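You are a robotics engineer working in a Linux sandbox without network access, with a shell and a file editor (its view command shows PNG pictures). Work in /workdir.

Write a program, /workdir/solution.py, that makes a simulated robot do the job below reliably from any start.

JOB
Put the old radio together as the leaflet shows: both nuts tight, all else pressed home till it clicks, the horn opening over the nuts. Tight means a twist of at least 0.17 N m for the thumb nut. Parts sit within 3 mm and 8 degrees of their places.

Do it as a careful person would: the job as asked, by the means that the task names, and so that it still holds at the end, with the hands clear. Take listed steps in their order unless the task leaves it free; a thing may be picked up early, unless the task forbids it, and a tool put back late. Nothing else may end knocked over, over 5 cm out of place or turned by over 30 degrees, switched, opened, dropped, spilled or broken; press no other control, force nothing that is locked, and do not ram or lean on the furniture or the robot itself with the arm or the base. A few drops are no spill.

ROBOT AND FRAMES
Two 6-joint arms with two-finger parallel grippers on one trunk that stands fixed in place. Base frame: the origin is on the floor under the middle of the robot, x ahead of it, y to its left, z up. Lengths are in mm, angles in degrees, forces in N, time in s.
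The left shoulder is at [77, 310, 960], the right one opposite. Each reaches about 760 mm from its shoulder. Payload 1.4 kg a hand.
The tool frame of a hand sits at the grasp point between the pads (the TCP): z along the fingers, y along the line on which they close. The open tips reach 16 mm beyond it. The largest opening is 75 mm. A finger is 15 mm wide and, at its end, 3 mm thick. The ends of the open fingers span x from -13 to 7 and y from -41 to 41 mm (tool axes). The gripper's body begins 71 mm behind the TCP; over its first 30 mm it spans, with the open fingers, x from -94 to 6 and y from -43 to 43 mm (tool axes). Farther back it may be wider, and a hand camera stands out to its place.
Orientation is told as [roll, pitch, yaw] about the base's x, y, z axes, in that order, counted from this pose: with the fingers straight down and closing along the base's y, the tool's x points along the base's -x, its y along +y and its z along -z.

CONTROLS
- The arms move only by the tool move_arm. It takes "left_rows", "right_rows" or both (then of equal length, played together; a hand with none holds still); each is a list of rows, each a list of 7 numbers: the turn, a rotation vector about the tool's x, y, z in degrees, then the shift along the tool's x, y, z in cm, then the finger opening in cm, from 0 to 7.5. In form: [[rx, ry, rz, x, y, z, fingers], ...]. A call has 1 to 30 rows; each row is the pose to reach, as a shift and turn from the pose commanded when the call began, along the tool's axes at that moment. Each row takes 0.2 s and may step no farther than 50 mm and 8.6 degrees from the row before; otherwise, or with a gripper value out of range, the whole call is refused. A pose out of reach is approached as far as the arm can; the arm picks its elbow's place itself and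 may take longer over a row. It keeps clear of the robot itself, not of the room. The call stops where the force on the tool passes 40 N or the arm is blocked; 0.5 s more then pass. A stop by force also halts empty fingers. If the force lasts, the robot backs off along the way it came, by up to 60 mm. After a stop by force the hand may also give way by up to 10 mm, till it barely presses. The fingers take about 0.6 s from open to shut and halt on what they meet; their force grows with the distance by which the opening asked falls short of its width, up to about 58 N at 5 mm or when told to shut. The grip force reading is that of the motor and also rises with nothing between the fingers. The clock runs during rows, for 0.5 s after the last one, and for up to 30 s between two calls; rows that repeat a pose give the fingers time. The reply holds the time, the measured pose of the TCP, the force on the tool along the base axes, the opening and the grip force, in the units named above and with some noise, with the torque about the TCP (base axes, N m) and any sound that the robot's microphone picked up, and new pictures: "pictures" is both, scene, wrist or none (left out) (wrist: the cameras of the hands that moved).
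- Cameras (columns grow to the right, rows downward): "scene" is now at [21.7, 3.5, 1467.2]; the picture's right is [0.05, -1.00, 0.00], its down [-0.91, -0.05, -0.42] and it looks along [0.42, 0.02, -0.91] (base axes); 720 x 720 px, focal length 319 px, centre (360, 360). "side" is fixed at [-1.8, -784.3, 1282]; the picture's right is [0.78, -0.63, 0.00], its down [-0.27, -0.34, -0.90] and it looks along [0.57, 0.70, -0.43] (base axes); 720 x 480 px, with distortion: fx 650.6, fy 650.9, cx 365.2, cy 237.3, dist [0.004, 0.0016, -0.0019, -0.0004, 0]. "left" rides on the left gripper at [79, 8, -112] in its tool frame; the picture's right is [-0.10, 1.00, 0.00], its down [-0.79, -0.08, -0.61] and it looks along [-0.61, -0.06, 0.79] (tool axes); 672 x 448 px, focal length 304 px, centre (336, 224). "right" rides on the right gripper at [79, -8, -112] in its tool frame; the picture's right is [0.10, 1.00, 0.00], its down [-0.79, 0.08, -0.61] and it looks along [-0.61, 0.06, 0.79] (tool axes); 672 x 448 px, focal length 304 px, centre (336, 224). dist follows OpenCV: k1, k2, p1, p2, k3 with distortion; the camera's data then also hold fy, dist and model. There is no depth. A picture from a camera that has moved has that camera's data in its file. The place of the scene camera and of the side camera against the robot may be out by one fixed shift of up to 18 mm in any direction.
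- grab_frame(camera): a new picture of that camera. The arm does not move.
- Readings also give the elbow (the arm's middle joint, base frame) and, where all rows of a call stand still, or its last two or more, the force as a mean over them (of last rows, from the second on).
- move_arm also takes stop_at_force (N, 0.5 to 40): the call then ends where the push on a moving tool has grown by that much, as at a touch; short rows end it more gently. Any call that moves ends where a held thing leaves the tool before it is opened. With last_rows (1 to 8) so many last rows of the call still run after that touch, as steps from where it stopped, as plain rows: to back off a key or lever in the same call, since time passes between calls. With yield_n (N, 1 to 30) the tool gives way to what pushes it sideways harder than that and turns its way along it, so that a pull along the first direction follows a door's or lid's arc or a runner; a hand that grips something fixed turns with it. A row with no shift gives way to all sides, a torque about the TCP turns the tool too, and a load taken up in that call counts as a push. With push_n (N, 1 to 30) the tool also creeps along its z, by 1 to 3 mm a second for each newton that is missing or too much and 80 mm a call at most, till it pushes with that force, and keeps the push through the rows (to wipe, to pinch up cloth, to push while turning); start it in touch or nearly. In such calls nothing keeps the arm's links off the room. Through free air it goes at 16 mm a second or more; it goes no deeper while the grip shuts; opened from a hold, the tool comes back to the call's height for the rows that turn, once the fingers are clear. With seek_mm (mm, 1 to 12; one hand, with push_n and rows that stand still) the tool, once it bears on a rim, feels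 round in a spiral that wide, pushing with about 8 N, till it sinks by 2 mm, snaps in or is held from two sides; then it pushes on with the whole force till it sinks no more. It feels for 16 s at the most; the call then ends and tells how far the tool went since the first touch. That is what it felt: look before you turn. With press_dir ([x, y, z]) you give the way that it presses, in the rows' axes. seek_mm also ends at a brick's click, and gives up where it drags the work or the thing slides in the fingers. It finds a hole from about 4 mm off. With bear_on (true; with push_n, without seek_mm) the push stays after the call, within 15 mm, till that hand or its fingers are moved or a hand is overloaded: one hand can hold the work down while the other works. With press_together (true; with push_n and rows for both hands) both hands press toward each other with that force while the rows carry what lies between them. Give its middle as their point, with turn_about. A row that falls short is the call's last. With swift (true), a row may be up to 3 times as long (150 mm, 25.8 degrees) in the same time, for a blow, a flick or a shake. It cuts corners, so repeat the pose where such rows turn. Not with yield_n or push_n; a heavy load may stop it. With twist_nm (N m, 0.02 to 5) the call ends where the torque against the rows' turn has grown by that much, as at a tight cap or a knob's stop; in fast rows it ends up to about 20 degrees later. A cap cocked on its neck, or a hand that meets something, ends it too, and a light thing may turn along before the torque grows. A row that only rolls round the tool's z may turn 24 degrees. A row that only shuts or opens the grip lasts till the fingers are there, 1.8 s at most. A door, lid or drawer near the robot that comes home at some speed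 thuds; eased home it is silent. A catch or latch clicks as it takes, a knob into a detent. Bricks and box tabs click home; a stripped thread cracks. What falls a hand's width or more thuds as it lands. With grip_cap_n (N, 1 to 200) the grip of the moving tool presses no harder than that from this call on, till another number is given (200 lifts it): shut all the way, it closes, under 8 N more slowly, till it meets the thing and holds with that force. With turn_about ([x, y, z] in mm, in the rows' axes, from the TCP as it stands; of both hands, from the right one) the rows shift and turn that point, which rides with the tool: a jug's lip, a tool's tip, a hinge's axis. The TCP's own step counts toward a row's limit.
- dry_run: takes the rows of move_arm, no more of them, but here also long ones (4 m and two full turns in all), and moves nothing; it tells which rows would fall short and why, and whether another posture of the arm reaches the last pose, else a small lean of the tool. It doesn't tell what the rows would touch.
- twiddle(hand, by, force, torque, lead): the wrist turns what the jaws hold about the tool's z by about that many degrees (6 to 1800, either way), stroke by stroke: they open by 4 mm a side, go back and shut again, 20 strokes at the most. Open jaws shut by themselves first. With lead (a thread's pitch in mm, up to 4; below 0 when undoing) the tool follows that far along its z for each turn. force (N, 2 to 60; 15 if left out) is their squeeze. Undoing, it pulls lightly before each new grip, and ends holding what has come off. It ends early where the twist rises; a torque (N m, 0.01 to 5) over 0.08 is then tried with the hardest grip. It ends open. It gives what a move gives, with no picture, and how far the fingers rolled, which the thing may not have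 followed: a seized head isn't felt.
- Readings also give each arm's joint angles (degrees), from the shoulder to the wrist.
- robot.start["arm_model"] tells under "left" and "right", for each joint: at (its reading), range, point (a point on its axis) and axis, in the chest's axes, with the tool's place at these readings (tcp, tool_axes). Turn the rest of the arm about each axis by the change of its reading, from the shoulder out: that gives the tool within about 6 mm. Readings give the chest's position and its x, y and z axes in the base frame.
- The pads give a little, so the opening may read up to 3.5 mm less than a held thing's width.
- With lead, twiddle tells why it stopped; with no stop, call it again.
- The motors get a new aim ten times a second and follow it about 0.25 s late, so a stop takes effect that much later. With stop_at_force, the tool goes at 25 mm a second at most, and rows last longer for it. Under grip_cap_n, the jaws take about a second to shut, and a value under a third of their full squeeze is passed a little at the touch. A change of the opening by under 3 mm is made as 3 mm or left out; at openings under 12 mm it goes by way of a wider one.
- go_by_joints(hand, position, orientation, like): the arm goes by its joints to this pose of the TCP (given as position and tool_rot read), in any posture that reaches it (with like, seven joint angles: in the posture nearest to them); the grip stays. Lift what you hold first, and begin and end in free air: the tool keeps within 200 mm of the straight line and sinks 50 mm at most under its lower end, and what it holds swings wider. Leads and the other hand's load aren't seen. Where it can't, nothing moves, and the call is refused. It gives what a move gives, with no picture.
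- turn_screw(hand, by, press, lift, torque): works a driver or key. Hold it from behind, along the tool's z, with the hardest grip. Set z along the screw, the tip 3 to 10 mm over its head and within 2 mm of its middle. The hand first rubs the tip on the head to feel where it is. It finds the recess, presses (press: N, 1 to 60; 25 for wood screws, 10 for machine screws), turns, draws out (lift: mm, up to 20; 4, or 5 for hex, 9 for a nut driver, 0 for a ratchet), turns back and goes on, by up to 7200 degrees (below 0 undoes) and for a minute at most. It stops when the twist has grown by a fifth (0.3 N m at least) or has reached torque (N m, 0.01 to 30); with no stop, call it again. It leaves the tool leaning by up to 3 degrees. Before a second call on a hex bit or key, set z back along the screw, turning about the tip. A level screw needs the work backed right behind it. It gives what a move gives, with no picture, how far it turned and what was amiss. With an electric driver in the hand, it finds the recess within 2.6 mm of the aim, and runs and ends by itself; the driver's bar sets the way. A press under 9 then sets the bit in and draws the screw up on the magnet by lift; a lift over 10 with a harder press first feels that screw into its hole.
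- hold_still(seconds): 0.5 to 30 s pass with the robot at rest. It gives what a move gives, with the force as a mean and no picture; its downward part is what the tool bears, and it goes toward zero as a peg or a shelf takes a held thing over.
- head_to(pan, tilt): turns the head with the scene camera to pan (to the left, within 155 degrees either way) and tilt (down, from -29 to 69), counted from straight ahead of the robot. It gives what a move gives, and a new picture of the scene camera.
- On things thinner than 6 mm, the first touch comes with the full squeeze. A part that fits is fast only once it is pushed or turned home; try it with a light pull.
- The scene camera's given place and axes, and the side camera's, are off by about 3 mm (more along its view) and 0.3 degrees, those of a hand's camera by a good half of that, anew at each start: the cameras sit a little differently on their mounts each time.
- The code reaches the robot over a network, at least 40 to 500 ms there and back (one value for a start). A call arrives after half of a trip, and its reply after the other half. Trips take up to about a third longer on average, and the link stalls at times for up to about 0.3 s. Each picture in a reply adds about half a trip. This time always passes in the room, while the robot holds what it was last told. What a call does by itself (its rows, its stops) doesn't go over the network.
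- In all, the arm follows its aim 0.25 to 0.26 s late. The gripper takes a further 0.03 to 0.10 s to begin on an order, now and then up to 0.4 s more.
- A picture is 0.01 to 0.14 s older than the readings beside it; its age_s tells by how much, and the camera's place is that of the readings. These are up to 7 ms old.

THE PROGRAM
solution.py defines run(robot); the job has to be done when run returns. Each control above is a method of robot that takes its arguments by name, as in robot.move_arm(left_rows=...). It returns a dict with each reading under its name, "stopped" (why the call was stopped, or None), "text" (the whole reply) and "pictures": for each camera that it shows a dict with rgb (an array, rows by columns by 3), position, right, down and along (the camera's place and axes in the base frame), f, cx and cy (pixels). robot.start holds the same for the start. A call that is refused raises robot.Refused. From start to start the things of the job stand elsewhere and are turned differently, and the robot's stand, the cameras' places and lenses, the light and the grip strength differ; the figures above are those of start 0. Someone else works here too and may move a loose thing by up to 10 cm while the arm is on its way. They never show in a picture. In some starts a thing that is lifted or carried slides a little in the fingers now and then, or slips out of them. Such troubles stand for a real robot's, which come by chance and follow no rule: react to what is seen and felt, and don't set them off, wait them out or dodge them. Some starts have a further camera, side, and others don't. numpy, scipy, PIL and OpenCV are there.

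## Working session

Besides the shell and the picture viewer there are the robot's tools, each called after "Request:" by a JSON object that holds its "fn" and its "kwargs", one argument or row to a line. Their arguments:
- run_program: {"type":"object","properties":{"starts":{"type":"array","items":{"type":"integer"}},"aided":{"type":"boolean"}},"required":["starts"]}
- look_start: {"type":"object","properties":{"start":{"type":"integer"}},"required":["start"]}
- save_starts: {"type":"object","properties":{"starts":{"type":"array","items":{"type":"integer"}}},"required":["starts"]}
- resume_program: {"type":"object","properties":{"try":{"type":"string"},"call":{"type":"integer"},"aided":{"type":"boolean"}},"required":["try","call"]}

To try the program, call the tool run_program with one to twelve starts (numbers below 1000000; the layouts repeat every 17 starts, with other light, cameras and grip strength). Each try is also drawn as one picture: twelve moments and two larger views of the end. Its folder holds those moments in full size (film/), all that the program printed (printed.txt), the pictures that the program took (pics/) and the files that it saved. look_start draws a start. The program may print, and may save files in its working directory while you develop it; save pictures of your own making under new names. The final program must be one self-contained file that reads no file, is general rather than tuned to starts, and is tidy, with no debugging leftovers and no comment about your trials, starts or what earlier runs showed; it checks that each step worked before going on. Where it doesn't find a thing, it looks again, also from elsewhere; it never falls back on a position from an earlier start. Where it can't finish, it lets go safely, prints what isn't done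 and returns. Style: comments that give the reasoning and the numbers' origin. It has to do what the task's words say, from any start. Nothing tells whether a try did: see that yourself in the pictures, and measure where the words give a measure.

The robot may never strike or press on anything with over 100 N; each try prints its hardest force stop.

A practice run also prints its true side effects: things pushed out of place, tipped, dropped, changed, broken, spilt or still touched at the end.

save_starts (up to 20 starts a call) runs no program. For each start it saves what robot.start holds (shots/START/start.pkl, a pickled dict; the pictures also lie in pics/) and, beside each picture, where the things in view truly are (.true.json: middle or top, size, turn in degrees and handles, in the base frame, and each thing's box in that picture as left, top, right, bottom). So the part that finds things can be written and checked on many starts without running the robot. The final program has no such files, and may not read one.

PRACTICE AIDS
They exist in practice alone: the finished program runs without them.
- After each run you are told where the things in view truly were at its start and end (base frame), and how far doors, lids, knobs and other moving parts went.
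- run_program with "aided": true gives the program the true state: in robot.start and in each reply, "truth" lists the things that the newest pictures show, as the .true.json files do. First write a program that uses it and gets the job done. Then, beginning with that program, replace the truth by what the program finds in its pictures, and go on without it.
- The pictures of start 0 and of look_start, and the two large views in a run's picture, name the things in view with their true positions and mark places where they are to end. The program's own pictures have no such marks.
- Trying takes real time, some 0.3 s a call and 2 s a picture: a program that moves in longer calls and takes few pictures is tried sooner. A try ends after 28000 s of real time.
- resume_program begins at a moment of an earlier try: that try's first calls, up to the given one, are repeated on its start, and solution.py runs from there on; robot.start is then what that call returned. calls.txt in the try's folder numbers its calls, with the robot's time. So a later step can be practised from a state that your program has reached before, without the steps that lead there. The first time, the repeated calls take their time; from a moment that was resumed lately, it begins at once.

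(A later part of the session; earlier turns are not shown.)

```bash
cd /workdir; grep -l "left the tool" runs/*/replies.txt; grep -HE "slipped|left the tool| slid " runs/0{08,09,1}*/log.txt | cut -c1-170; ls runs | tr '\n' ' '
```

```text
runs/012_start8/replies.txt
runs/015_start0/replies.txt
runs/015_start3/replies.txt
runs/015_start5/replies.txt
runs/015_start8/replies.txt
runs/016_start0/replies.txt
runs/016_start5/replies.txt
runs/016_start8/replies.txt
runs/019_start37/replies.txt
runs/012_start8/log.txt: 215.3   call 75 STOPPED stopped in row 5 (right hand): the held thing left the tool; the commanded pose is now the measured one
runs/012_start8/log.txt: 219.7 SETBACK it slipped out of the fingers
runs/012_start8/log.txt: 416.8   call 141 STOPPED stopped in row 2 (right hand): the held thing left the tool; the commanded pose is now the measured one
runs/015_start0/log.txt: 604.4   slid [ 1.7  0.2 -0.7] [-0.1  0.6 -1. ]
runs/015_start0/log.txt: 737.4   slid [ 4.1  1.  -7. ] [ 0.1 -3.9  1.2]
runs/015_start0/log.txt:1288.8   call 379 STOPPED stopped in row 9 (left hand): the held thing left the tool; the commanded pose is now the measured one
runs/015_start0/log.txt:1325.8   slid [ 3.2 -0.6  0.9] [ 0.2 -0.7 -5.3]
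runs/015_start0/log.txt:1394.2   slid [-6.2  0.7 -1. ] [ 0.6  1.4 -0.3]
runs/015_start3/log.txt: 551.7   call 153 STOPPED stopped in row 14 (right hand): the held thing left the tool; the commanded pose is now the measured one
runs/015_start3/log.txt: 570.2   call 158 STOPPED stopped in row 10 (right hand): the held thing left the tool; the commanded pose is now the measured one
runs/015_start5/log.txt: 594.7   call 154 STOPPED stopped in row 13 (right hand): the held thing left the tool; the commanded pose is now the measured one
runs/015_start8/log.txt: 383.7   slid [9.  1.3 8.8] [ 1.5  0.5 -1.5]
runs/015_start8/log.txt:1385.2   call 351 STOPPED stopped in row 6 (left hand): the held thing left the tool; the commanded pose is now the measured one
runs/015_start8/log.txt:1528.9   slid [4.1 0.9 1.4] [ 0.2 -0.2  0.3]
runs/015_start8/log.txt:1709.4   slid [0.7 0.6 4.8] [4.3 0.9 0.5]
runs/015_start8/log.txt:1791.1   slid [-2.   9.9 -2.1] [ 5.   0.1 -0.5]
runs/015_start8/log.txt:1868.6   slid [-6.1  7.3 -1.4] [2.7 2.4 4.2]
runs/015_start8/log.txt:1920.7   slid [14.1  2.1  1. ] [ 0.4 -4.8  6. ]
runs/015_start8/log.txt:1988.6   slid [8.7 3.1 0.4] [ 1.  -3.2  3.3]
runs/015_start8/log.txt:2042.4   slid [  4.  -16.5   0.1] [-6.  -1.2  0.4]
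runs/016_start0/log.txt: 793.5   call 213 STOPPED stopped in row 21 (right hand): the held thing left the tool; the commanded pose is now the measured one
runs/016_start0/log.txt: 840.5   call 233 STOPPED stopped in row 8 (right hand): the held thing left the tool; the commanded pose is now the measured one
runs/016_start0/log.txt: 939.9   call 275 STOPPED stopped in row 9 (right hand): the held thing left the tool; the commanded pose is now the measured one
runs/016_start0/log.txt:1238.7   call 402 STOPPED stopped in row 21 (right hand): the held thing left the tool; the commanded pose is now the measured one
runs/016_start0/log.txt:1292.2   call 435 STOPPED stopped in row 8 (right hand): the held thing left the tool; the commanded pose is now the measured one
runs/016_start0/log.txt:1578.9   call 569 STOPPED stopped in row 21 (right hand): the held thing left the tool; the commanded pose is now the measured one
runs/016_start0/log.txt:1659.5   call 610 STOPPED stopped in row 21 (right hand): the held thing left the tool; the commanded pose is now the measured one
runs/016_start0/log.txt:2602.2   slid [ 1.1 -0.5 -2.3] [ 0.2 -0.9  1.4]
runs/016_start0/log.txt:3015.3   slid [ 19.3   1.2 -10.3] [  0.6 -11.   -0.2]
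runs/016_start0/log.txt:3047.2   slid [-6.9  1.4 -0.1] [0.8 1.5 0.5]
runs/016_start3/log.txt:2026.1   slid [ 2.   0.2 -1.9] [ 0.5 -0.3  0. ]
runs/016_start3/log.txt:2231.6   slid [ 2.6  0.4 -2.8] [ 0.6 -2.6 -0.3]
runs/016_start5/log.txt:1435.2   call 419 STOPPED stopped in row 20 (right hand): the held thing left the tool; the commanded pose is now the measured one
runs/016_start5/log.txt:2553.4   slid [ 1.2  0.5 -3.1] [0.4 0.1 0.5]
runs/016_start5/log.txt:3040.1   slid [-1.9  4.8 -2.5] [ 3.5 -0.5  5.7]
runs/016_start5/log.txt:3080.9   slid [ 7.  13.2 -1.3] [ 6.5 -1.9  7.2]
runs/016_start8/log.txt: 189.4   call 45 STOPPED stopped in row 28 (right hand): the held thing left the tool; the commanded pose is now the measured one
runs/016_start8/log.txt: 241.8   call 66 STOPPED stopped in row 4 (right hand): the held thing left the tool; the commanded pose is now the measured one
runs/016_start8/log.txt: 393.0   slid [ 5.6 21.9 -4.2] [12.1 -2.2 -6.7]
runs/016_start8/log.txt: 402.7   slid [-3.9 -5.1 -3.1] [-1.3  0.3 -5.3]
runs/016_start8/log.txt: 822.3   call 242 STOPPED stopped in row 17 (right hand): the held thing left the tool; the commanded pose is now the measured one
runs/016_start8/log.txt: 887.9   call 271 STOPPED stopped in row 16 (right hand): the held thing left the tool; the commanded pose is now the measured one
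runs/016_start8/log.txt: 956.9   call 304 STOPPED stopped in row 16 (right hand): the held thing left the tool; the commanded pose is now the measured one
runs/016_start8/log.txt:1023.2   call 336 STOPPED stopped in row 16 (right hand): the held thing left the tool; the commanded pose is now the measured one
runs/016_start8/log.txt:1092.7   call 368 STOPPED stopped in row 16 (right hand): the held thing left the tool; the commanded pose is now the measured one
runs/016_start8/log.txt:1160.0   call 401 STOPPED stopped in row 15 (right hand): the held thing left the tool; the commanded pose is now the measured one
runs/016_start8/log.txt:1211.8   call 428 STOPPED stopped in row 13 (right hand): the held thing left the tool; the commanded pose is now the measured one
runs/016_start8/log.txt:1267.1   call 460 STOPPED stopped in row 10 (right hand): the held thing left the tool; the commanded pose is now the measured one
runs/016_start8/log.txt:1614.1   slid [-2.2 -0.1 -0.3] [0.1 1.  0.3]
runs/016_start8/log.txt:1785.8   slid [-1.   0.9 -2. ] [ 0.9  0.4 -2.5]
runs/016_start8/log.txt:2017.8   slid [ 0.2 -0.4 -7.8] [-0.4 -1.4  0.9]
runs/016_start8/log.txt:2383.2   slid [-5.8  4.   0.1] [1.7 1.1 0.7]
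runs/016_start8/log.txt:2431.3   slid [-6.1  5.5 -0.2] [ 2.8  2.6 -1.6]
runs/016_start8/log.txt:2481.1   slid [-4.   1.3 -0.5] [0.8 0.8 5. ]
runs/016_start8/log.txt:2549.4   slid [-6.2  1.9  0.3] [0.3 1.  2.9]
runs/016_start8/log.txt:2596.3   slid [-6.6  3.7 -0.5] [ 2.2  3.  -1.8]
runs/018_start0/log.txt: 144.3   slid [-0.7 -5.5  2.2] [-3.5 -0.1 -0.4]
runs/018_start0/log.txt: 283.9   slid [ 4.4 -3.5 -2.2] [-3.  -3.  -0.4]
runs/018_start0/log.txt: 370.5   slid [-2.6  2.8 -0.2] [2.9 1.8 1.6]
runs/018_start0/log.txt: 493.3   slid [-13.5   0.3  -0.6] [ 0.6  4.6 -1.7]
runs/018_start11/log.txt: 317.0   slid [  2.1  -3.1 -10.6] [-2.2 -3.4  0.5]
runs/018_start11/log.txt: 378.5   slid [-2.6 -1.3 -1.4] [  0.2   1.1 -14.2]
runs/018_start11/log.txt: 447.0   slid [ 2.3  1.  -3.2] [ 1.6 -1.5 -1.2]
runs/018_start11/log.txt: 567.1   slid [-6.5 -1.   0.2] [-0.6  1.6 -0. ]
runs/018_start15/log.txt: 296.2   slid [ 4.1  1.2 -2.3] [ 1.4 -3.5  1.6]
runs/018_start15/log.txt: 485.6   slid [ 6.8 -7.3 -2.9] [-3.6 -2.5 -1.5]
runs/018_start9/log.txt: 207.8   slid [-0.6 -9.4  5.4] [-8.7  0.3 -1.1]
runs/018_start9/log.txt: 383.8   slid [-16.9  -7.3  -1.4] [-2.7  6.6  0.7]
runs/018_start9/log.txt: 525.6   slid [-22.7 -13.   -0. ] [-4.8  8.9  0.5]
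runs/018_start9/log.txt: 572.6   slid [-6.   7.2 -1. ] [3.7 1.3 5.8]
runs/019_start34/log.txt:1339.6   slid [0.9 0.1 3.3] [ 0.8 -0.8 -0.8]
runs/019_start34/log.txt:1715.2   slid [-0.2 -8.2  2.3] [-6.5 -0.5 -0.4]
runs/019_start34/log.txt:1752.2   slid [ 2.2 -0.5 -2.6] [ 0.1 -2.9  0.4]
runs/019_start34/log.txt:1831.8   slid [ 2.3 -2.4 -1.7] [-2.1 -1.5 -0.5]
runs/019_start34/log.txt:1992.6   slid [-8.2  0.3  0. ] [0.7 2.1 0.9]
runs/019_start35/log.txt:1392.1   slid [-2.3 -1.3  0.9] [-1.2 -3.7  2.5]
runs/019_start35/log.txt:1635.1   slid [-1.1 -0.8 -0.9] [-0.3 -1.  -2.2]
runs/019_start35/log.txt:1804.3   slid [ 1.7  1.1 -1.6] [ 1.5 -1.9 -1. ]
runs/019_start35/log.txt:1864.9   slid [-24.2 -11.7 -15.7] [-4.3  9.7  0.9]
runs/019_start35/log.txt:2180.8   slid [-1.  -0.6  0.4] [-0.1  1.4 -0.1]
runs/019_start36/log.txt:1783.5   slid [-0.3  0.  -1.5] [-0.  -1.6  0.6]
runs/019_start36/log.txt:2150.8   slid [-7.6 -1.8 -2.8] [-2.4  9.8  4.1]
runs/019_start36/log.txt:2162.6   slid [6.1 0.1 1.1] [ 1.  -3.8 -1.6]
runs/019_start36/log.txt:2242.8   slid [ 1.1  3.6 -1.3] [ 2.  -0.6 -2.2]
runs/019_start37/log.txt:1426.9   slid [1.  0.2 1.4] [ 0.  -0.2  0.4]
runs/019_start37/log.txt:2123.4   slid [-3.7 -3.  -1.2] [-4.2  2.3  1. ]
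runs/019_start37/log.txt:2318.8   slid [ 2.3  1.1 -2.4] [ 0.7 -0.7 -0.8]
runs/019_start37/log.txt:2564.5   call 835 STOPPED stopped in row 5 (right hand): the held thing left the tool; the commanded pose is now the measured one
002_start16 003_start16 004_start10 004_start13 004_start15 005_start10 006_start17 006_start18 006_start19 006_start20 006_start21 006_start22 006_start23 006_start24 006_start25 007_start25 007_start26 007_start28 007_start29 007_start31 007_start33 008_start5 008_start8 009_start5 009_start8 010_start5 010_start8 011_start8 012_start0 012_start3 012_start5 012_start8 013_start3 014_start0 015_start0 015_start3 015_start5 015_start8 016_start0 016_start3 016_start5 016_start8 017_start3 018_start0 018_start11 018_start15 018_start9 019_start34 019_start35 019_start36 019_start37 
```

```bash
cd /workdir; for r in 012_start8 016_start8; do echo == $r; grep -vE "  look|loose|calibration|errors" runs/$r/log.txt | awk '/STEP 0|PLAN link/{f=1} f' | head -34 | cut -c1-200; done; grep -A20 "=== 45 " runs/016_start8/replies.txt | cut -c1-250;  grep -A20 "=== 66 " runs/016_start8/replies.txt | cut -c1-250 | grep -E "===|right|heard|stop"; grep -E "STEP|left the tool" runs/015_start8/log.txt | cut -c1-100
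```

```text
== 012_start8
 100.4 PLAN link R grip 23 at [-0.   1.2 21.6] z [0.0, -0.34, -0.94] cost 2.2 take 1.2 put 0.9 final
 106.9   take link [-2.8  0.8  3. ] [0.4 0.1 0.2]
 110.2   at grip link [-2.3  1.8 -0.6] [0.2 0.7 3.7]
 113.4   gripped right gap 14.9 link 15.80 [-1.1 -0.1 -0.3] [ 0.  -0.1  0.2]
 125.4    held #18 0.74 [ 488.8 -104.9  845.6] z [-0.02, 0.0, 1.0]
 125.5    socket #19 0.93 [534.8  10.2 816.5] z [0.0, 0.0, 1.0]
 125.5   line up right gap 14.9 [ 2.1  3.7 10.6] [-1.2  0.   2.2] [-1.1 -0.4 -0.9] [ 0.2  0.2 -0.1]
 129.2    held #20 0.75 [ 492.1 -107.9  835.9] z [-0.01, 0.01, 1.0]
 129.3    socket #21 0.93 [534.9  10.1 816.7] z [0.0, 0.0, 1.0]
 129.3   line up right gap 14.9 [-0.7  0.3  0.8] [-0.7  0.3 -0.7] [-1.2 -0.4 -0.8] [ 0.2  0.1 -0.1]
 129.3 STATE lined0 call 43
 129.3 tilt 18.666009529231996 lever [  30.2    8.  -277.6]
 136.5    peck -2.5 0 -> [ 1.6  0.7 -2.8] lag [ 0.1  0.6  0.2 -0.6 -0.3  0.2] [1.7, 0.9, 11.7]
 146.5    peck 2.5 0 -> [-4.3  0.1 -2.3] lag [ 0.   0.6  0.3 -0.9 -0.2  0.4] [-5.3, -2.5, 9.1]
 155.0    peck 4.5 0 -> [-5.7  0.6 -2.3] lag [-0.1  0.6  0.2 -0.8  0.3 -0. ] [-0.4, -0.4, 8.1]
 162.6    peck 0.7 2.5 -> [-0.5  1.8 -6.2] lag [ 0.2  0.3 -0.1  0.1 -0.2  0.3] [-0.2, -0.8, 1.2]
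 169.7    peck 0.7 -2.5 -> [-2.5 -2.4 -2.2] lag [ 0.   0.9 -0.2 -0.5 -0.1  0.3] [2.5, 2.2, 9.7]
 172.9    held #22 0.74 [ 492.4 -107.1  835. ] z [0.01, -0.0, 1.0]
 173.0    socket #23 0.92 [533.5  12.4 816.7] z [0.0, 0.0, 1.0]
 173.0   line up right gap 14.9 [-2.1 -0.7 -0.2] [ 0.2 -0.2 -1.2] [ 0.9  0.3 -0.8] [0.2 0.2 0.1]
 178.1    peck 0.7 0 -> [-1.  -0.2 -6.2] lag [ 0.   0.3 -0.  -0.1  0.   0.3] [-1.7, -1.4, 0.2]
 178.1 STATE in0 call 55
 180.3     pushed 2 h [-0.7 -1.2  0.3] F [2.4, 0.7, 1.3] T [-0.02, 0.02, 0.01] lag [ 0.1  0.3 -0.1  0.5 -0.1  0. ] gap 14.9 t 136.6 
 182.6     pushed 4 h [-0.9 -1.3  0. ] F [4.1, 1.7, 3.9] T [0.14, -0.05, 0.01] lag [-0.   0.2  0.3  0.5  0.1 -0. ] gap 14.9 t 138.1 
 185.3     pushed 8 h [-1.1 -1.4 -0.8] F [-3.7, -1.6, 5.8] T [0.12, -0.16, -0.06] lag [ 0.   0.4  0.4  1.1  0.1 -0.1] gap 14.9 t 139.7 
 188.0     pushed 12 h [-1.2 -2.1 -1.1] F [-3.5, -2.0, 10.3] T [0.2, -0.16, 0.05] lag [ 0.1  0.6  0.9  1.4  0.2 -0. ] gap 14.9 t 141.3 
 190.5     pushed 16 h [-2.2 -2.1 -2.2] F [-2.7, -2.3, 14.2] T [0.32, -0.26, 0.05] lag [-0.1  0.9  0.8  2.1  0.4 -0.1] gap 14.9 t 142.9 
 192.9     pushed 20 h [-2.7 -2.6 -3. ] F [-2.2, -0.7, 18.7] T [0.14, -0.37, -0.03] lag [ 0.   1.   1.3  2.4  0.4 -0.1] gap 14.9 t 144.5 
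 195.6     pushed 25 h [-5.2 -3.5 -4.7] F [0.3, 1.2, 21.3] T [0.19, -0.32, -0.01] lag [-0.1  1.5  1.   3.2  0.6 -0. ] gap 14.9 t 146.0 
 198.6     eased 3 h [-0.8 -2.1 -0.6] F [4.3, 2.0, 8.6] T [-0.18, -0.01, -0.05] lag [-0.   0.4  0.6  0.7  0.3 -0. ] gap 14.9 t 147.8 
 200.9     eased 1 h [ 0.1 -2.1  0.3] F [-4.1, -2.2, -0.1] T [-0.05, -0.07, -0.01] lag [ 0.1  0.2  0.   0.3 -0.1 -0.1] gap 14.9 t 149.4 
 202.1    held #24 0.68 [ 492.  -107.1  821.4] z [-0.0, 0.0, 1.0]
 202.2    socket #25 0.92 [534.9  10.3 816.5] z [0.0, 0.0, 1.0]
 202.2   rel held [-0.2  0.5  0.4] [-0.4 -0.1 -0.3]
== 016_start8
 118.2 STEP 0 link
 131.4 survey #16 cabinet [534.2  11.4 818. ] [ 0.  -0.  -0.1] []
 164.9 PLAN link R grip 23 at [-0.   1.2 21.6] z [0.0, -0.34, -0.94] cost 2.3 take 1.2 put 1.0 final
 176.7   take link [-2.5 -1.4  2.6] [-0.  -0.1 -0.4]
 178.6   at grip link [ 0.6 -0.8  0.7] [0.1 0.  0. ]
 179.8   gripped right gap 14.9 link 15.80
 183.1    held #24 0.84 174.38 [370.3  18.9 786.8] z [0.0, -0.01, 1.0]
 189.4   call 45 STOPPED stopped in row 28 (right hand): the held thing left the tool; the commanded pose is now the measured one
 189.4   SETBACK the arm was stopped on its way
 198.0 survey #25 cabinet [534.2  11.4 818. ] [ 0.  -0.  -0.1] []
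 212.1 survey #37 cabinet [534.2  11.4 818. ] [ 0.  -0.  -0.1] ['link']
 232.8 PLAN link R grip 8 at [-1.2  0.  21.6] z [0.34, -0.0, -0.94] cost 2.5 take 1.3 put 1.2 final
 237.2   take link [-8.4 -1.2 -0.8] [-0.8 -0.2 -2.4]
 239.0   at grip link [ -5.5 -11.2  19.9] [ 1.9 -2.8 -2. ]
 240.2   call 65 STOPPED stopped in row 4 (right hand): the force on the tool passed its limit at 46 N (the readings are from after the stop); the commanded pose is now the measured one
 240.2   at grip link [-4.  -7.7 28.5] [ 1.2 -2.7 -2. ]
 240.2   SETBACK the fingers met something
 241.8   call 66 STOPPED stopped in row 4 (right hand): the held thing left the tool; the commanded pose is now the measured one
 249.7 survey #47 cabinet [534.2  11.4 818. ] [ 0.  -0.  -0.1] []
 269.2 survey #59 cabinet [534.2  11.4 818. ] [ 0.  -0.  -0.1] []
 286.4 survey #71 cabinet [534.2  11.4 818. ] [ 0.  -0.  -0.1] []
 302.3 survey #83 cabinet [534.2  11.4 818. ] [ 0.  -0.  -0.1] []
 320.3 survey #95 cabinet [534.2  11.4 818. ] [ 0.  -0.  -0.1] ['link']
 372.4 PLAN horn R grip 688 at [-39.6  -0.3 117.6] z [0.81, -0.47, -0.34] cost 22.4 take 3.9 put 2.0 spare
 383.0   take horn [-3.5  1.7 -3.2] [-1.9  1.3  3.9]
 385.6   at grip horn [-0.   1.5  1.5] [0.1 0.  0. ]
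 387.1   at grip horn [ 0.7 -1.1 -0.9] [ 0.3 -0.1 -0. ]
 388.8   gripped right gap 23.4 horn 19.30
 392.9    held #108 0.22 161.22 [ 492.  -421.   822.2] z [0.48, 0.87, 0.08]
 393.0    held #109 0.77 515.65 [ 470.8 -413.8  815. ] z [0.65, 0.75, 0.14]
 393.0   slid [ 5.6 21.9 -4.2] [12.1 -2.2 -6.7]
 402.6    held #110 0.29 25.35 [ 473.1 -466.1  783.7] z [0.17, -0.14, 0.98]
 402.7    held #111 0.82 164.73 [ 473.5 -471.1  780.2] z [0.15, -0.13, 0.98]
 402.7   slid [-3.9 -5.1 -3.1] [-1.3  0.3 -5.3]
=== 45 move_arm {'right_rows': 28}
t: 130.1
left_position: [210.2, 513.9, 1041.4]
left_tool_rot: [0.2, -9.6, 55.3]
left_ft_force: [-0.3, 0.2, -0.1]
left_wrist_torque: [-0.02, 0.02, -0.02]
left_finger_gap: 74.9
left_grasp_force: 0.1
left_joint angles: [-54.9, 0.0, 0.0, 89.6, 80.7, 90.3, 0.4]
left_elbow: [72.1, 316.1, 1224.0]
right_position: [493.3, -113.4, 849.9]
right_tool_rot: [-2.5, -16.4, -0.9]
right_ft_force: [0.6, 0.1, 0.1]
right_wrist_torque: [0.02, 0.01, -0.03]
right_finger_gap: 0.0
right_grasp_force: 39.2
right_joint angles: [24.3, 44.9, 0.0, 71.1, 50.1, 99.1, 24.5]
right_elbow: [248.1, -215.0, 1147.3]
right joints allow a turn about the tool's z of: [90.0, -150.0]
chest position: [-0.1, 0.1, 959.9]
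chest axes: [[1.0, 0.0, 0.0], [0.0, 1.0, 0.0], [0.0, 0.0, 1.0]]
=== 66 move_arm {'right_rows': 6}
right_position: [500.1, -410.9, 822.5]
right_tool_rot: [8.0, -15.9, 66.0]
right_ft_force: [-0.2, 0.1, -1.5]
right_wrist_torque: [-0.02, -0.02, 0.01]
right_finger_gap: 27.7
right_grasp_force: 0.2
right_joint angles: [-14.9, 54.8, 0.0, 59.5, 71.4, 73.2, -82.9]
right_elbow: [288.2, -361.0, 1112.1]
right joints allow a turn about the tool's z of: [210.0, -30.0]
 120.0 STEP 0 link
 188.6 STEP 1 thumb nut
 374.5 STEP 3 brown knob
 468.8 STEP 4 cream knob
 551.5 STEP 5 red valve
1251.6 STEP 6 silver valve
1385.2   call 351 STOPPED stopped in row 6 (left hand): the held thing left the tool; the commanded 
1385.2 STEP 7 gold valve
1484.0 STEP 8 silver valve
1606.1 STEP 9 green coil
1685.2 STEP 10 blue coil
1759.6 STEP 11 horn
```

```bash
cd /workdir; ls; wc -l src/*; cat src/a_geometry.py src/b_models.py
```

```text
dev
pics
runs
shots
solution.py
src
src_016
src_018
start0
v
   280 src/a_geometry.py
   205 src/b_models.py
   274 src/c_vision.py
   288 src/d_arm.py
   483 src/e_bench.py
   315 src/f_plan.py
   620 src/g_work.py
   137 src/z_debug.py
  2602 total
import copy
import itertools
from collections import namedtuple

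import cv2
import numpy as np
from numpy.lib.stride_tricks import sliding_window_view
from scipy import ndimage
from scipy.optimize import least_squares
from scipy.spatial import ConvexHull
from scipy.spatial.distance import cdist
from scipy.spatial.transform import Rotation

# ---------------------------------------------------------------------------------------------
# Poses. All are 4 x 4 matrices (or stacks of them), in mm and degrees.
# ---------------------------------------------------------------------------------------------

X, Y, Z = np.eye(3)


def unit(v):
    return v / (np.linalg.norm(v, axis=-1, keepdims=True) + 1e-12)


def pose(rot=None, at=(0, 0, 0)):
    rot, at = np.eye(3) if rot is None else np.asarray(rot), np.asarray(at, float)
    T = np.zeros(np.broadcast_shapes(rot.shape[:-2], at.shape[:-1]) + (4, 4))
    T[..., :3, :3], T[..., :3, 3], T[..., 3, 3] = rot, at, 1
    return T


def shift(v):
    return pose(at=v)


def turn(axis, degrees=1.0, about=(0, 0, 0)):
    """A turn by the rotation vector axis * degrees that leaves the point `about` in place."""
    vector = np.radians(np.asarray(degrees, float)[..., None] * axis)
    rot = Rotation.from_rotvec(vector.reshape(-1, 3)).as_matrix().reshape(vector.shape + (3,))
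    return pose(rot, about - rot @ np.asarray(about, float))


def turn_of(T):
    rot = T[..., :3, :3]
    vector = Rotation.from_matrix(rot.reshape(-1, 3, 3)).as_rotvec(degrees=True)
    return vector.reshape(rot.shape[:-1])


def rigid(T):
    """The pose rid of rounding errors, which would grow where it is used on itself."""
    return pose(Rotation.from_matrix(T[:3, :3]).as_matrix(), T[:3, 3])


def inv(T):
    back = np.swapaxes(T[..., :3, :3], -1, -2)
    return pose(back, -(back @ T[..., :3, 3:])[..., 0])


def carry(T, points):
    """Points (n x 3, or one point) given in the frame T, in T's parent frame."""
    points = np.asarray(points, float)
    if points.ndim == 1:
        return T[..., :3, :3] @ points + T[..., :3, 3]
    return points @ np.swapaxes(T[..., :3, :3], -1, -2) + T[..., None, :3, 3]


def swing(a, b, about=(0, 0, 0)):
    """The shortest turn that takes direction a to direction b."""
    axis = np.cross(a, b)
    return turn(unit(axis), np.degrees(np.arctan2(np.linalg.norm(axis), a @ b)), about)


def angle(a, b):
    return np.degrees(np.arccos(np.clip((unit(a) * unit(b)).sum(-1), -1, 1)))


def line(A, B, step=8.0, turn_step=4.0):
    """Poses on the straight way from A (left out) to B."""
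    way, vector = B[:3, 3] - A[:3, 3], turn_of(B @ inv(A))
    n = int(np.ceil(max(np.linalg.norm(way) / step, np.linalg.norm(vector) / turn_step, 1e-6)))
    share = np.arange(1, n + 1) / n
    return pose(turn(vector, share)[:, :3, :3] @ A[:3, :3], A[:3, 3] + share[:, None] * way)


def grid(*axes):
    return np.array(list(itertools.product(*axes)), float)


def spaced(low, high, step):
    return np.linspace(low, high, int(np.ceil((high - low) / step)) + 1)


# ---------------------------------------------------------------------------------------------
# Shapes. One description of a thing serves to find it in pictures and to keep clear of it.
# ---------------------------------------------------------------------------------------------

WOOD, BRASS, BLACK, CHROME, RED, GREEN, BLUE, BROWN, CREAM, WHITE, PANEL, PINE = range(12)


class Shape:
    """A union of lathed solids, blocks and pipes.

    skin:    surface points with their colours.
    hoops:   circles on curved faces (centre, axis, radius, radial and axial part of the
             normal), from which the outline for any viewpoint follows.
    creases: points on edges (point, tangent, the normals on either side, and whether it shows
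             from everywhere; a gentle bend shows only as part of the outline).
    """

    def __init__(self, fine=1.0):
        self.fine = fine
        self.skin, self.hoops, self.creases, self.solids = [], [], [], []

    def _circle(self, T, r, z, step):
        a = np.linspace(0, 2 * np.pi, max(8, int(2 * np.pi * r / step)), endpoint=False)
        out = np.c_[np.cos(a), np.sin(a), 0 * a] @ T[:3, :3].T
        return T[:3, 3] + z * T[:3, 2] + r * out, out

    def _paint(self, points, colour):
        self.skin.append(np.c_[points, np.full(len(points), colour)])

    def _crease(self, T, r, z, one=(0, 1), other=(0, 1), sharp=True):
        points, out = self._circle(T, r, z, 2 * self.fine)
        normals = [n[0] * out + n[1] * T[:3, 2] for n in (one, other)]
        self.creases.append(np.column_stack([points, np.cross(T[:3, 2], out), *normals,
                                             np.full(len(points), sharp)]))

    def ring(self, centre, inner, outer, colour):
        """A ring painted on a level face."""
        for skin in self.skin:
            r = np.linalg.norm(skin[:, :3] - centre, axis=1)
            skin[(inner <= r) & (r <= outer), 3] = colour
        for r in (inner, outer):
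            if r:
                self._crease(shift(centre), r, 0)
        return self

    def lathe(self, profile, T=pose()):
        """profile: (radius, height, colour of the face that begins there), anticlockwise."""
        corners = np.array([p[:2] for p in profile], float)
        sides = np.roll(corners, -1, 0) - corners
        normals = unit(np.c_[sides[:, 1], -sides[:, 0]])
        for i, (corner, side, normal) in enumerate(zip(corners, sides, normals)):
            if corner[0] == 0 and side[0] == 0:
                continue
            n = int(np.ceil(np.linalg.norm(side) / self.fine))
            for k, (r, z) in enumerate(corner + (np.arange(n)[:, None] + 0.5) / n * side):
                self._paint(self._circle(T, r, z, self.fine)[0], profile[i][2])
                if normal[0] > 0.05 and k % 2 == 0:
                    self.hoops.append([np.r_[T[:3, 3] + z * T[:3, 2], T[:3, 2], r, normal]])
            before, colour = normals[i - 1], profile[i][2]
            bend = before[0] * normal[1] - before[1] * normal[0]
            # In chrome the mirror image jumps even at a gentle bend.
            sharp = bend > 0.8 or colour != profile[i - 1][2] or colour == CHROME
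            if corner[0] > 0 and (sharp or bend > 0):
                self._crease(T, *corner, before, normal, sharp)

        def distance(points):
            p = carry(inv(T), points)
            p = np.c_[np.hypot(p[:, 0], p[:, 1]), p[:, 2]]
            near, inside = np.full(len(p), np.inf), np.zeros(len(p), bool)
            for corner, side in zip(corners, sides):
                if corner[0] == 0 and side[0] == 0:
                    continue
                d = p - corner
                along = np.clip(d @ side / (side @ side), 0, 1)
                near = np.minimum(near, np.hypot(*(d - along[:, None] * side).T))
                if side[1]:
                    share = d[:, 1] / side[1]
                    level = (d[:, 1] >= 0) != (d[:, 1] >= side[1])
                    inside ^= level & (d[:, 0] < share * side[0])
            return np.where(inside, -near, near)

        self.solids.append(distance)
        return self

    def block(self, low, high, colour, rounded=0.0, edged=True):
        low, high = np.array(low, float), np.array(high, float)
        for k, side in itertools.product(range(3), (low, high)):
            self._paint(grid(*[[side[i]] if i == k else spaced(low[i], high[i], self.fine)
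                               for i in range(3)]), colour)
        low, high = low + rounded, high - rounded
        for k, a, b in itertools.product(range(3), (-1, 1), (-1, 1)):
            tangent, one, other = np.roll(np.eye(3), -k, 0) * [[1], [a], [b]]
            half = (high - low) / 2
            points = (low + high) / 2 + (one + other) * half
            points = points + spaced(-half[k], half[k], 2 * self.fine)[:, None] * tangent
            store, rest = ((self.hoops, np.r_[tangent, rounded, 1, 0]) if rounded
                           else (self.creases, np.r_[tangent, one, other, 1]))
            if edged:
                store.append(np.c_[points, np.tile(rest, (len(points), 1))])

        def distance(points):
            d = np.maximum(low - points, points - high)
            return np.linalg.norm(np.maximum(d, 0), axis=1) + np.minimum(d.max(1), 0) - rounded

        self.solids.append(distance)
        return self

    def pipe(self, knots, colour):
        """knots: (x, y, z, radius) along its middle line."""
        knots, balls = np.array(knots, float), []
        for a, b in zip(knots, knots[1:]):
            length, axis = np.linalg.norm(b[:3] - a[:3]), unit(b[:3] - a[:3])
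            for k, along in enumerate(spaced(0, length, self.fine)):
                ball = a + (b - a) * along / length
                self._paint(self._circle(shift(ball[:3]) @ swing(Z, axis), ball[3], 0,
                                         self.fine)[0], colour)
                if k % 2 == 0:
                    balls.append(ball)
                    self.hoops.append([np.r_[ball[:3], axis, ball[3], 1, (a[3] - b[3]) / length]])

        def distance(points):
            near = np.full(len(points), np.inf)
            for ball in balls:
                near = np.minimum(near, np.linalg.norm(points - ball[:3], axis=1) - ball[3])
            return near

        self.solids.append(distance)
        return self

    def done(self):
        skin = np.vstack(self.skin)
        skin = skin[self.distance(skin[:, :3]) > -0.3]
        self.points, self.colours = skin[:, :3], skin[:, 3].astype(int)
        self.normals = unit(np.stack([self.distance(self.points + d) - self.distance(self.points - d)
                                      for d in 0.2 * np.eye(3)], 1))
        self.hoops = np.vstack(self.hoops or [np.zeros((0, 9))])
        self.creases = np.vstack(self.creases or [np.zeros((0, 13))])
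        self.low, self.high = self.points.min(0), self.points.max(0)
        self.middle = (self.low + self.high) / 2
        self.radius = np.linalg.norm(self.points - self.middle, axis=1).max()
        cells = np.floor(self.points / (6 * self.fine))
        self.sparse = self.points[np.unique(cells, axis=0, return_index=True)[1]]
        self.table = None
        return self

    def distance(self, points):
        return np.min([solid(points) for solid in self.solids], 0)

    def quick_distance(self, points):
        """The same from a table that reaches 24 mm round the shape; farther out a lower bound."""
        step, origin = 1.5 * self.fine, self.low - 24
        if self.table is None:
            axes = [np.arange(a, b + 24 + step, step) for a, b in zip(origin, self.high)]
            cells = np.stack(np.meshgrid(*axes, indexing="ij"), -1)
            self.table = self.distance(cells.reshape(-1, 3)).reshape(cells.shape[:3])
        index = (points - origin) / step
        inside = np.clip(index, 0, np.array(self.table.shape) - 1)
        near = ndimage.map_coordinates(self.table, inside.T, order=1)
        beyond = np.linalg.norm(index - inside, axis=1) * step
        return np.where(beyond > 0, np.hypot(near, beyond), near)

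    def sunk(self, other, T):
        """The share of another shape, at the pose T in this one's frame, that lies within it."""
        return np.mean(self.quick_distance(carry(T, other.sparse)) < 0)

    def edges(self, eye):
        """The edge points seen from `eye`, each with the normal of its plane through the eye."""
        centre, axis, (r, radial, axial) = self.hoops[:, :3], self.hoops[:, 3:6], self.hoops[:, 6:].T
        up = ((eye - centre) * axis).sum(1)
        level = eye - centre - up[:, None] * axis
        cos = (r - axial * up / radial) / (np.linalg.norm(level, axis=1) + 1e-9)
        some, sin = np.abs(cos) < 1, np.sqrt(np.clip(1 - cos ** 2, 0, 1))
        points, normals = [], []
        for side in (-1, 1):
            out = cos[:, None] * unit(level) + side * sin[:, None] * np.cross(axis, unit(level))
            points.append((centre + r[:, None] * out)[some])
            normals.append((radial[:, None] * out + axial[:, None] * axis)[some])
        point, tangent, one, other = np.split(self.creases[:, :12], 4, 1)
        ray = unit(eye - point)
        faces = ((ray * one).sum(1) > 0.03).astype(int) + ((ray * other).sum(1) > 0.03)
        shown = (faces == 1) | (faces == 2) & (self.creases[:, 12] > 0)
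        points.append(point[shown])
        normals.append(np.cross(tangent, ray)[shown])
        points, normals = np.vstack(points), np.vstack(normals)
        depths = np.r_[0, 1.5 + np.linspace(0, 1, 12 * round(self.fine) ** 2) ** 2 * 1.6 * self.radius]
        rays = points[:, None] + depths[:, None] * unit(eye - points)[:, None]
        seen = self.quick_distance(rays.reshape(-1, 3)).reshape(len(points), -1).min(1) > -0.45
        return points[seen], normals[seen]


# ---------------------------------------------------------------------------------------------
# The radio. Its sizes were measured in hand-camera pictures.
# The cabinet's frame lies in the middle of its panel: x toward the valves, y toward the coils.
# A part's frame lies at the end that goes in first, with z along the way that it comes out.
# ---------------------------------------------------------------------------------------------

PANEL_HEIGHT = 64
VALVE_SOCKETS = [(42, 135), (42, 75), (42, 15), (42, -45)]
HORN_SOCKET = (40, -122)
COIL_SOCKETS = [(-42, 140), (-42, 92)]
DIALS = [(-42, 35), (-42, -30)]
STUDS = [(-42, -88.4), (-42, -146.4)]


def cabinet_shape():
    shape = Shape(2).block((-80, -170, -12), (80, 170, 0), PANEL)
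    shape.block((-84, -174, -54), (84, 174, -12), BROWN, edged=False)
    shape.block((-89, -179, -PANEL_HEIGHT), (89, 179, -54), BROWN, edged=False)
    for at, colour in zip(VALVE_SOCKETS, (RED, WHITE, BRASS, WHITE)):
        shape.ring((*at, 0), 13.6, 21.2, colour)
    shape.ring((*HORN_SOCKET, 0), 21, 26.2, BRASS)
    for ((x, y), colour), pin in itertools.product(zip(COIL_SOCKETS, (GREEN, BLUE)), (-9, 9)):
        shape.ring((x + pin, y, 0), 2.7, 7.6, colour)
    for at, radius, colour in zip(DIALS, (22.1, 14.2), (BROWN, CREAM)):
        shape.ring((*at, 0), 0, radius, colour)
    for at in DIALS:
        shape.lathe([(0, 0, BRASS), (3, 0, BRASS), (3, 12, BRASS), (0, 13, BRASS)], shift((*at, 0)))
    for at in STUDS:
        shape.lathe([(r, z, BRASS) for r, z in [(0, 0), (7, 0), (7, 2.8), (5.8, 4), (3, 4), (3, 14.3),
                                                (0, 15)]], shift((*at, 0)))
    return shape.done()


def holder_shape():
    """Its top is hardly lighter than the table, so its shaded sides and its holes must tell."""
    shape = Shape(2).block((-35, -60, 0), (35, 60, 20), PINE)
    for skin in shape.skin:
        skin[skin[:, 2] < 19, 3] = BROWN
    for x, y in grid((-9, 9), (-29, 29)):
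        shape.ring((x, y, 20), 0, 3, BROWN)
    return shape.done()


def link_shape():
    shape = Shape().block((-38, -8.9, 0), (38, 8.9, 2), BRASS)
    shape.block((-7.9, -6.9, 2), (7.9, 6.9, 17.6), BLACK, rounded=1.5)
    return shape.ring((-29, 0, 2), 0, 4, BLACK).ring((29, 0, 2), 0, 4, BLACK).done()


def nut_shape():
    return Shape().lathe([(0, 0, BRASS), (6, 0, BRASS), (6, 5, BRASS), (12.4, 5, BRASS),
                          (12.4, 17, BRASS), (3, 17, BLACK), (0, 17, BLACK)]).done()


def knob_shape(skirt, colour):
    return Shape().lathe([(0, 0, colour), (skirt, 0, colour), (skirt, 2.7, colour),
                          (12.4, 3.5, colour), (12.4, 20.3, colour), (11, 23, colour),
                          (7, 23, BRASS), (0, 23, BRASS)]).done()


def valve_shape(colour):
    bulb = [(12.3, 22.4), (16.5, 40), (16.5, 57.6), (10.8, 69.3), (10.8, 81.5), (7, 86.2), (0, 87)]
    return Shape().lathe([(0, 0, BLACK), (12.8, 0, BLACK), (12.8, 22.3, colour)]
                         + [(r, z, colour) for r, z in bulb]).done()


def coil_shape(colour):
    shape = Shape().block((-8, -16, 11.5), (8, 16, 27.4), BLACK, rounded=1.5)
    shape.lathe([(14, -7, colour), (25.5, -7, colour), (25.5, 7, colour), (14, 7, colour)],
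                shift((0, 0, 51)) @ turn(Y, 90))
    for y in (-9, 9):
        shape.lathe([(0, 0, BRASS), (1.4, 0.6, BRASS), (2, 2, BRASS), (2, 12.5, BRASS),
                     (0, 12.5, BRASS)], shift((0, y, 0)))
    return shape.done()


def horn_shape():
    """The bell opens along x."""
    shape = Shape(2).lathe([(0, 0, BRASS), (19.8, 0, BRASS), (19.8, 27.5, BRASS), (0, 27.5, BRASS)])
    shape.pipe([(x, 0, z, r) for x, z, r in [
        (0, 27, 6.6), (0, 52, 7.1), (-1.4, 59, 7.3), (-5.4, 65, 7.4), (-34.3, 94.2, 8.4),
        (-38.6, 100.6, 8.7), (-40, 108, 9), (-40, 138.5, 10.3), (-37.7, 145.6, 10.6),
        (-31.4, 149.5, 10.9), (-27, 150, 11.2)]], BLACK)
    flare = [(0, -30), (9, -30), (11.2, -27), (13.4, -6), (19.3, 9), (26.8, 22), (38.6, 32.6)]
    rim = [(53, 42), (56, 42), (56, 45.3)]
    return shape.lathe([(r, z, BLACK) for r, z in flare] + [(r, z, BRASS) for r, z in rim]
                       + [(53, 45.3, BLACK), (0, 45.3, BLACK)], shift((0, 0, 150)) @ turn(Y, 90)).done()


def pinches(width, middle, closing, in_tool=(0, 0, 4), cost=0.0):
    """The grips that close along `closing` on the part's point `middle`, from every side.

    That point comes to lie at `in_tool`. Each row: the tool's pose in the part, width, cost.
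    """
    frame = shift(middle) @ swing(Y, unit(np.array(closing) + [1e-6, 0, 0]))
    tools = frame @ turn(Y, np.arange(0, 360, 10)) @ shift(-np.array(in_tool))
    return [(T, width, cost) for T in tools]


def around(axis, start, degrees):
    return [carry(turn(axis, d), start) for d in degrees]


class Kind:
    """A sort of part: its shape, how it may lie on the table and how it may be gripped.

    fold:  how many turns about its z leave it looking the same (24 stands for round).
    downs: for each way that it may lie, roughly which of its directions points down. The first
           so many are `usual` and it may be laid down so; the others come only from a fall.
    """

    def __init__(self, name, shape, colour, fold, downs, grips=(), usual=1):
        self.name, self.shape, self.colour, self.round = name, shape, colour, fold == 24
        self.spins, self.usual = turn(Z, np.arange(fold) * 360 / fold), usual
        # The share of its edges that a true fit finds at the least. Chrome shows few of its own,
        # and a coil's ring makes up half of them whichever way its base points.
        self.least = {CHROME: 0.38, GREEN: 0.62, BLUE: 0.62}.get(colour, 0.5)
        # Against a neighbour it may lean any way: 36 directions are at most 20 degrees from any.
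        up = np.linspace(-0.97, 0.97, 7 if self.round else 36)
        ways = carry(turn(Z, 137.5 * np.arange(len(up))) @ turn(Y, np.degrees(np.arccos(up))), Z)
        leans = [swing(way, -Z) @ shift(-shape.middle) for way in ways]
        self.leans = [shift(-carry(T, shape.points)[:, 2].min() * Z) @ T for T in leans]
        faces = ConvexHull(shape.points).equations
        self.rests = []
        for down in downs:
            # It settles on the face of its hull that lies that way from its middle.
            depth = -(faces[:, :3] @ shape.middle + faces[:, 3])
            face = np.argmax(faces[:, :3] @ np.array(down, float) / depth)
            tilt = swing(unit(faces[face, :3] + [1e-6, 0, 0]), -Z)
            self.rests.append(shift(depth[face] * Z) @ tilt @ shift(-shape.middle))
        if grips:
            self.grips, self.widths, self.costs = map(np.array, zip(*grips))

    def lying(self, at, step, rests=None):
        """Its poses on the table at `at`, turned in steps of so many degrees."""
        poses = []
        for rest in self.rests if rests is None else rests:
            span = 360 / len(self.spins) if abs(rest[2, 2]) > 0.99 else 360
            poses += list(shift(at) @ turn(Z, np.arange(0, span, step)) @ rest)
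        return np.array(poses)


# Low parts are taken with the very tips, so that these stay 3 mm clear of what lies below.
TIPS = (2, 0, 9)


def valve_kind(name, colour):
    # Its ends are too short to forgive a miss of some mm.
    grips = (pinches(33, (0, 0, 49), Y) + pinches(21.6, (0, 0, 77), Y, TIPS, 3.0)
             + pinches(25.6, (0, 0, 11), Y, TIPS, 2.0))
    return Kind(name, valve_shape(colour), colour, 24, [(1, 0, -0.5), -Z], grips, 2)


def knob_kind(name, skirt, colour):
    return Kind(name, knob_shape(skirt, colour), colour, 24, [-Z, Z, X],
                pinches(24.8, (0, 0, 14), Y, TIPS))


def coil_kind(name, colour):
    grips = pinches(16, (0, 0, 21), X, TIPS, 0.5) + pinches(14, (0, 0, 70), X, cost=0.5)
    grips += pinches(32, (0, 0, 19), Y, (2, 0, 12), 0.5) + pinches(32, (0, 0, 14), Y, (2, 0, 12), 1.0)
    for slant in (-40, -20, 0, 20, 40):
        grips += pinches(51, (0, 0, 51), carry(turn(X, slant), Y), (2, 0, 12), abs(slant) / 60)
    # With one finger in the ring the hand may stand any way round, which helps in a corner.
    for out in around(X, Z, range(-110, 111, 10)):
        grips += pinches(14, 51 * Z + 18.5 * out, out, (2, 0, 12), 2.5)
    return Kind(name, coil_shape(colour), colour, 2, [X, Y], grips)


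def horn_kind():
    grips = []
    for closing in around(Z, Y, range(0, 360, 15)):
        grips += pinches(14, (0, 0, 44), closing, (-2, 0, 2))
        grips += pinches(15.8, (-17, 0, 77), carry(turn(Y, -45), closing), (-2, 0, 2), 0.5)
        grips += pinches(19.3, (-40, 0, 122), closing, (-4, 0, -2), 1.0)
        grips += pinches(22.5, (-31, 0, 148), carry(turn(Y, 70), closing), (-2, 0, 2), 1.0)
        grips += pinches(26, (-19, 0, 150), carry(turn(Y, 90), closing), (-2, 0, 2), 2.5)
    downs = [(1, 0, 0.4), (-0.03, 0, -1), (1, 0, -0.5), Y, -Y]
    return Kind("horn", horn_shape(), BLACK, 1, downs, grips, 3)


CABINET = cabinet_shape()
HOLDER = Kind("coil holder", holder_shape(), BROWN, 2, [-Z])
LINK = Kind("link", link_shape(), BRASS, 2, [-Z, Y, (0.3, 0, 1)],
            pinches(13.8, (0, 0, 12.5), Y, TIPS) + pinches(15.8, (0, 0, 12.5), X, TIPS))
NUT = Kind("thumb nut", nut_shape(), BRASS, 24, [-Z, Z, (1, 0, 0.1)],
           pinches(24.8, (0, 0, 12), Y, (1, 0, 9)))
BROWN_KNOB, CREAM_KNOB = knob_kind("brown knob", 24, BROWN), knob_kind("cream knob", 16, CREAM)
RED_VALVE, GOLD_VALVE = valve_kind("red valve", RED), valve_kind("gold valve", BRASS)
SILVER_VALVE = valve_kind("silver valve", CHROME)
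GREEN_COIL, BLUE_COIL = coil_kind("green coil", GREEN), coil_kind("blue coil", BLUE)
HORN = horn_kind()
PARTS = [LINK, NUT, NUT, BROWN_KNOB, CREAM_KNOB, RED_VALVE, SILVER_VALVE, GOLD_VALVE, SILVER_VALVE,
         GREEN_COIL, BLUE_COIL, HORN]


# Where each of these goes, in the leaflet's order: its socket, how far above the panel its lower
# end sits when home and when it first meets rim or pin, and its turn about the upright.
SEATS = ([(np.mean(STUDS, 0), 4, 15, 90)] + [(at, 6, 16, 0) for at in STUDS]
         + [(at, 0, 13, 0) for at in DIALS] + [(at, -11.5, 0, 0) for at in VALVE_SOCKETS]
         + [(at, -11.5, 0, 90) for at in COIL_SOCKETS] + [(HORN_SOCKET, -11.5, 0, 180)])
DEPTHS = [meets - home for _, home, meets, _ in SEATS]
SEATS = [shift((*at, home)) @ turn(Z, degrees) for at, home, _, degrees in SEATS]
```

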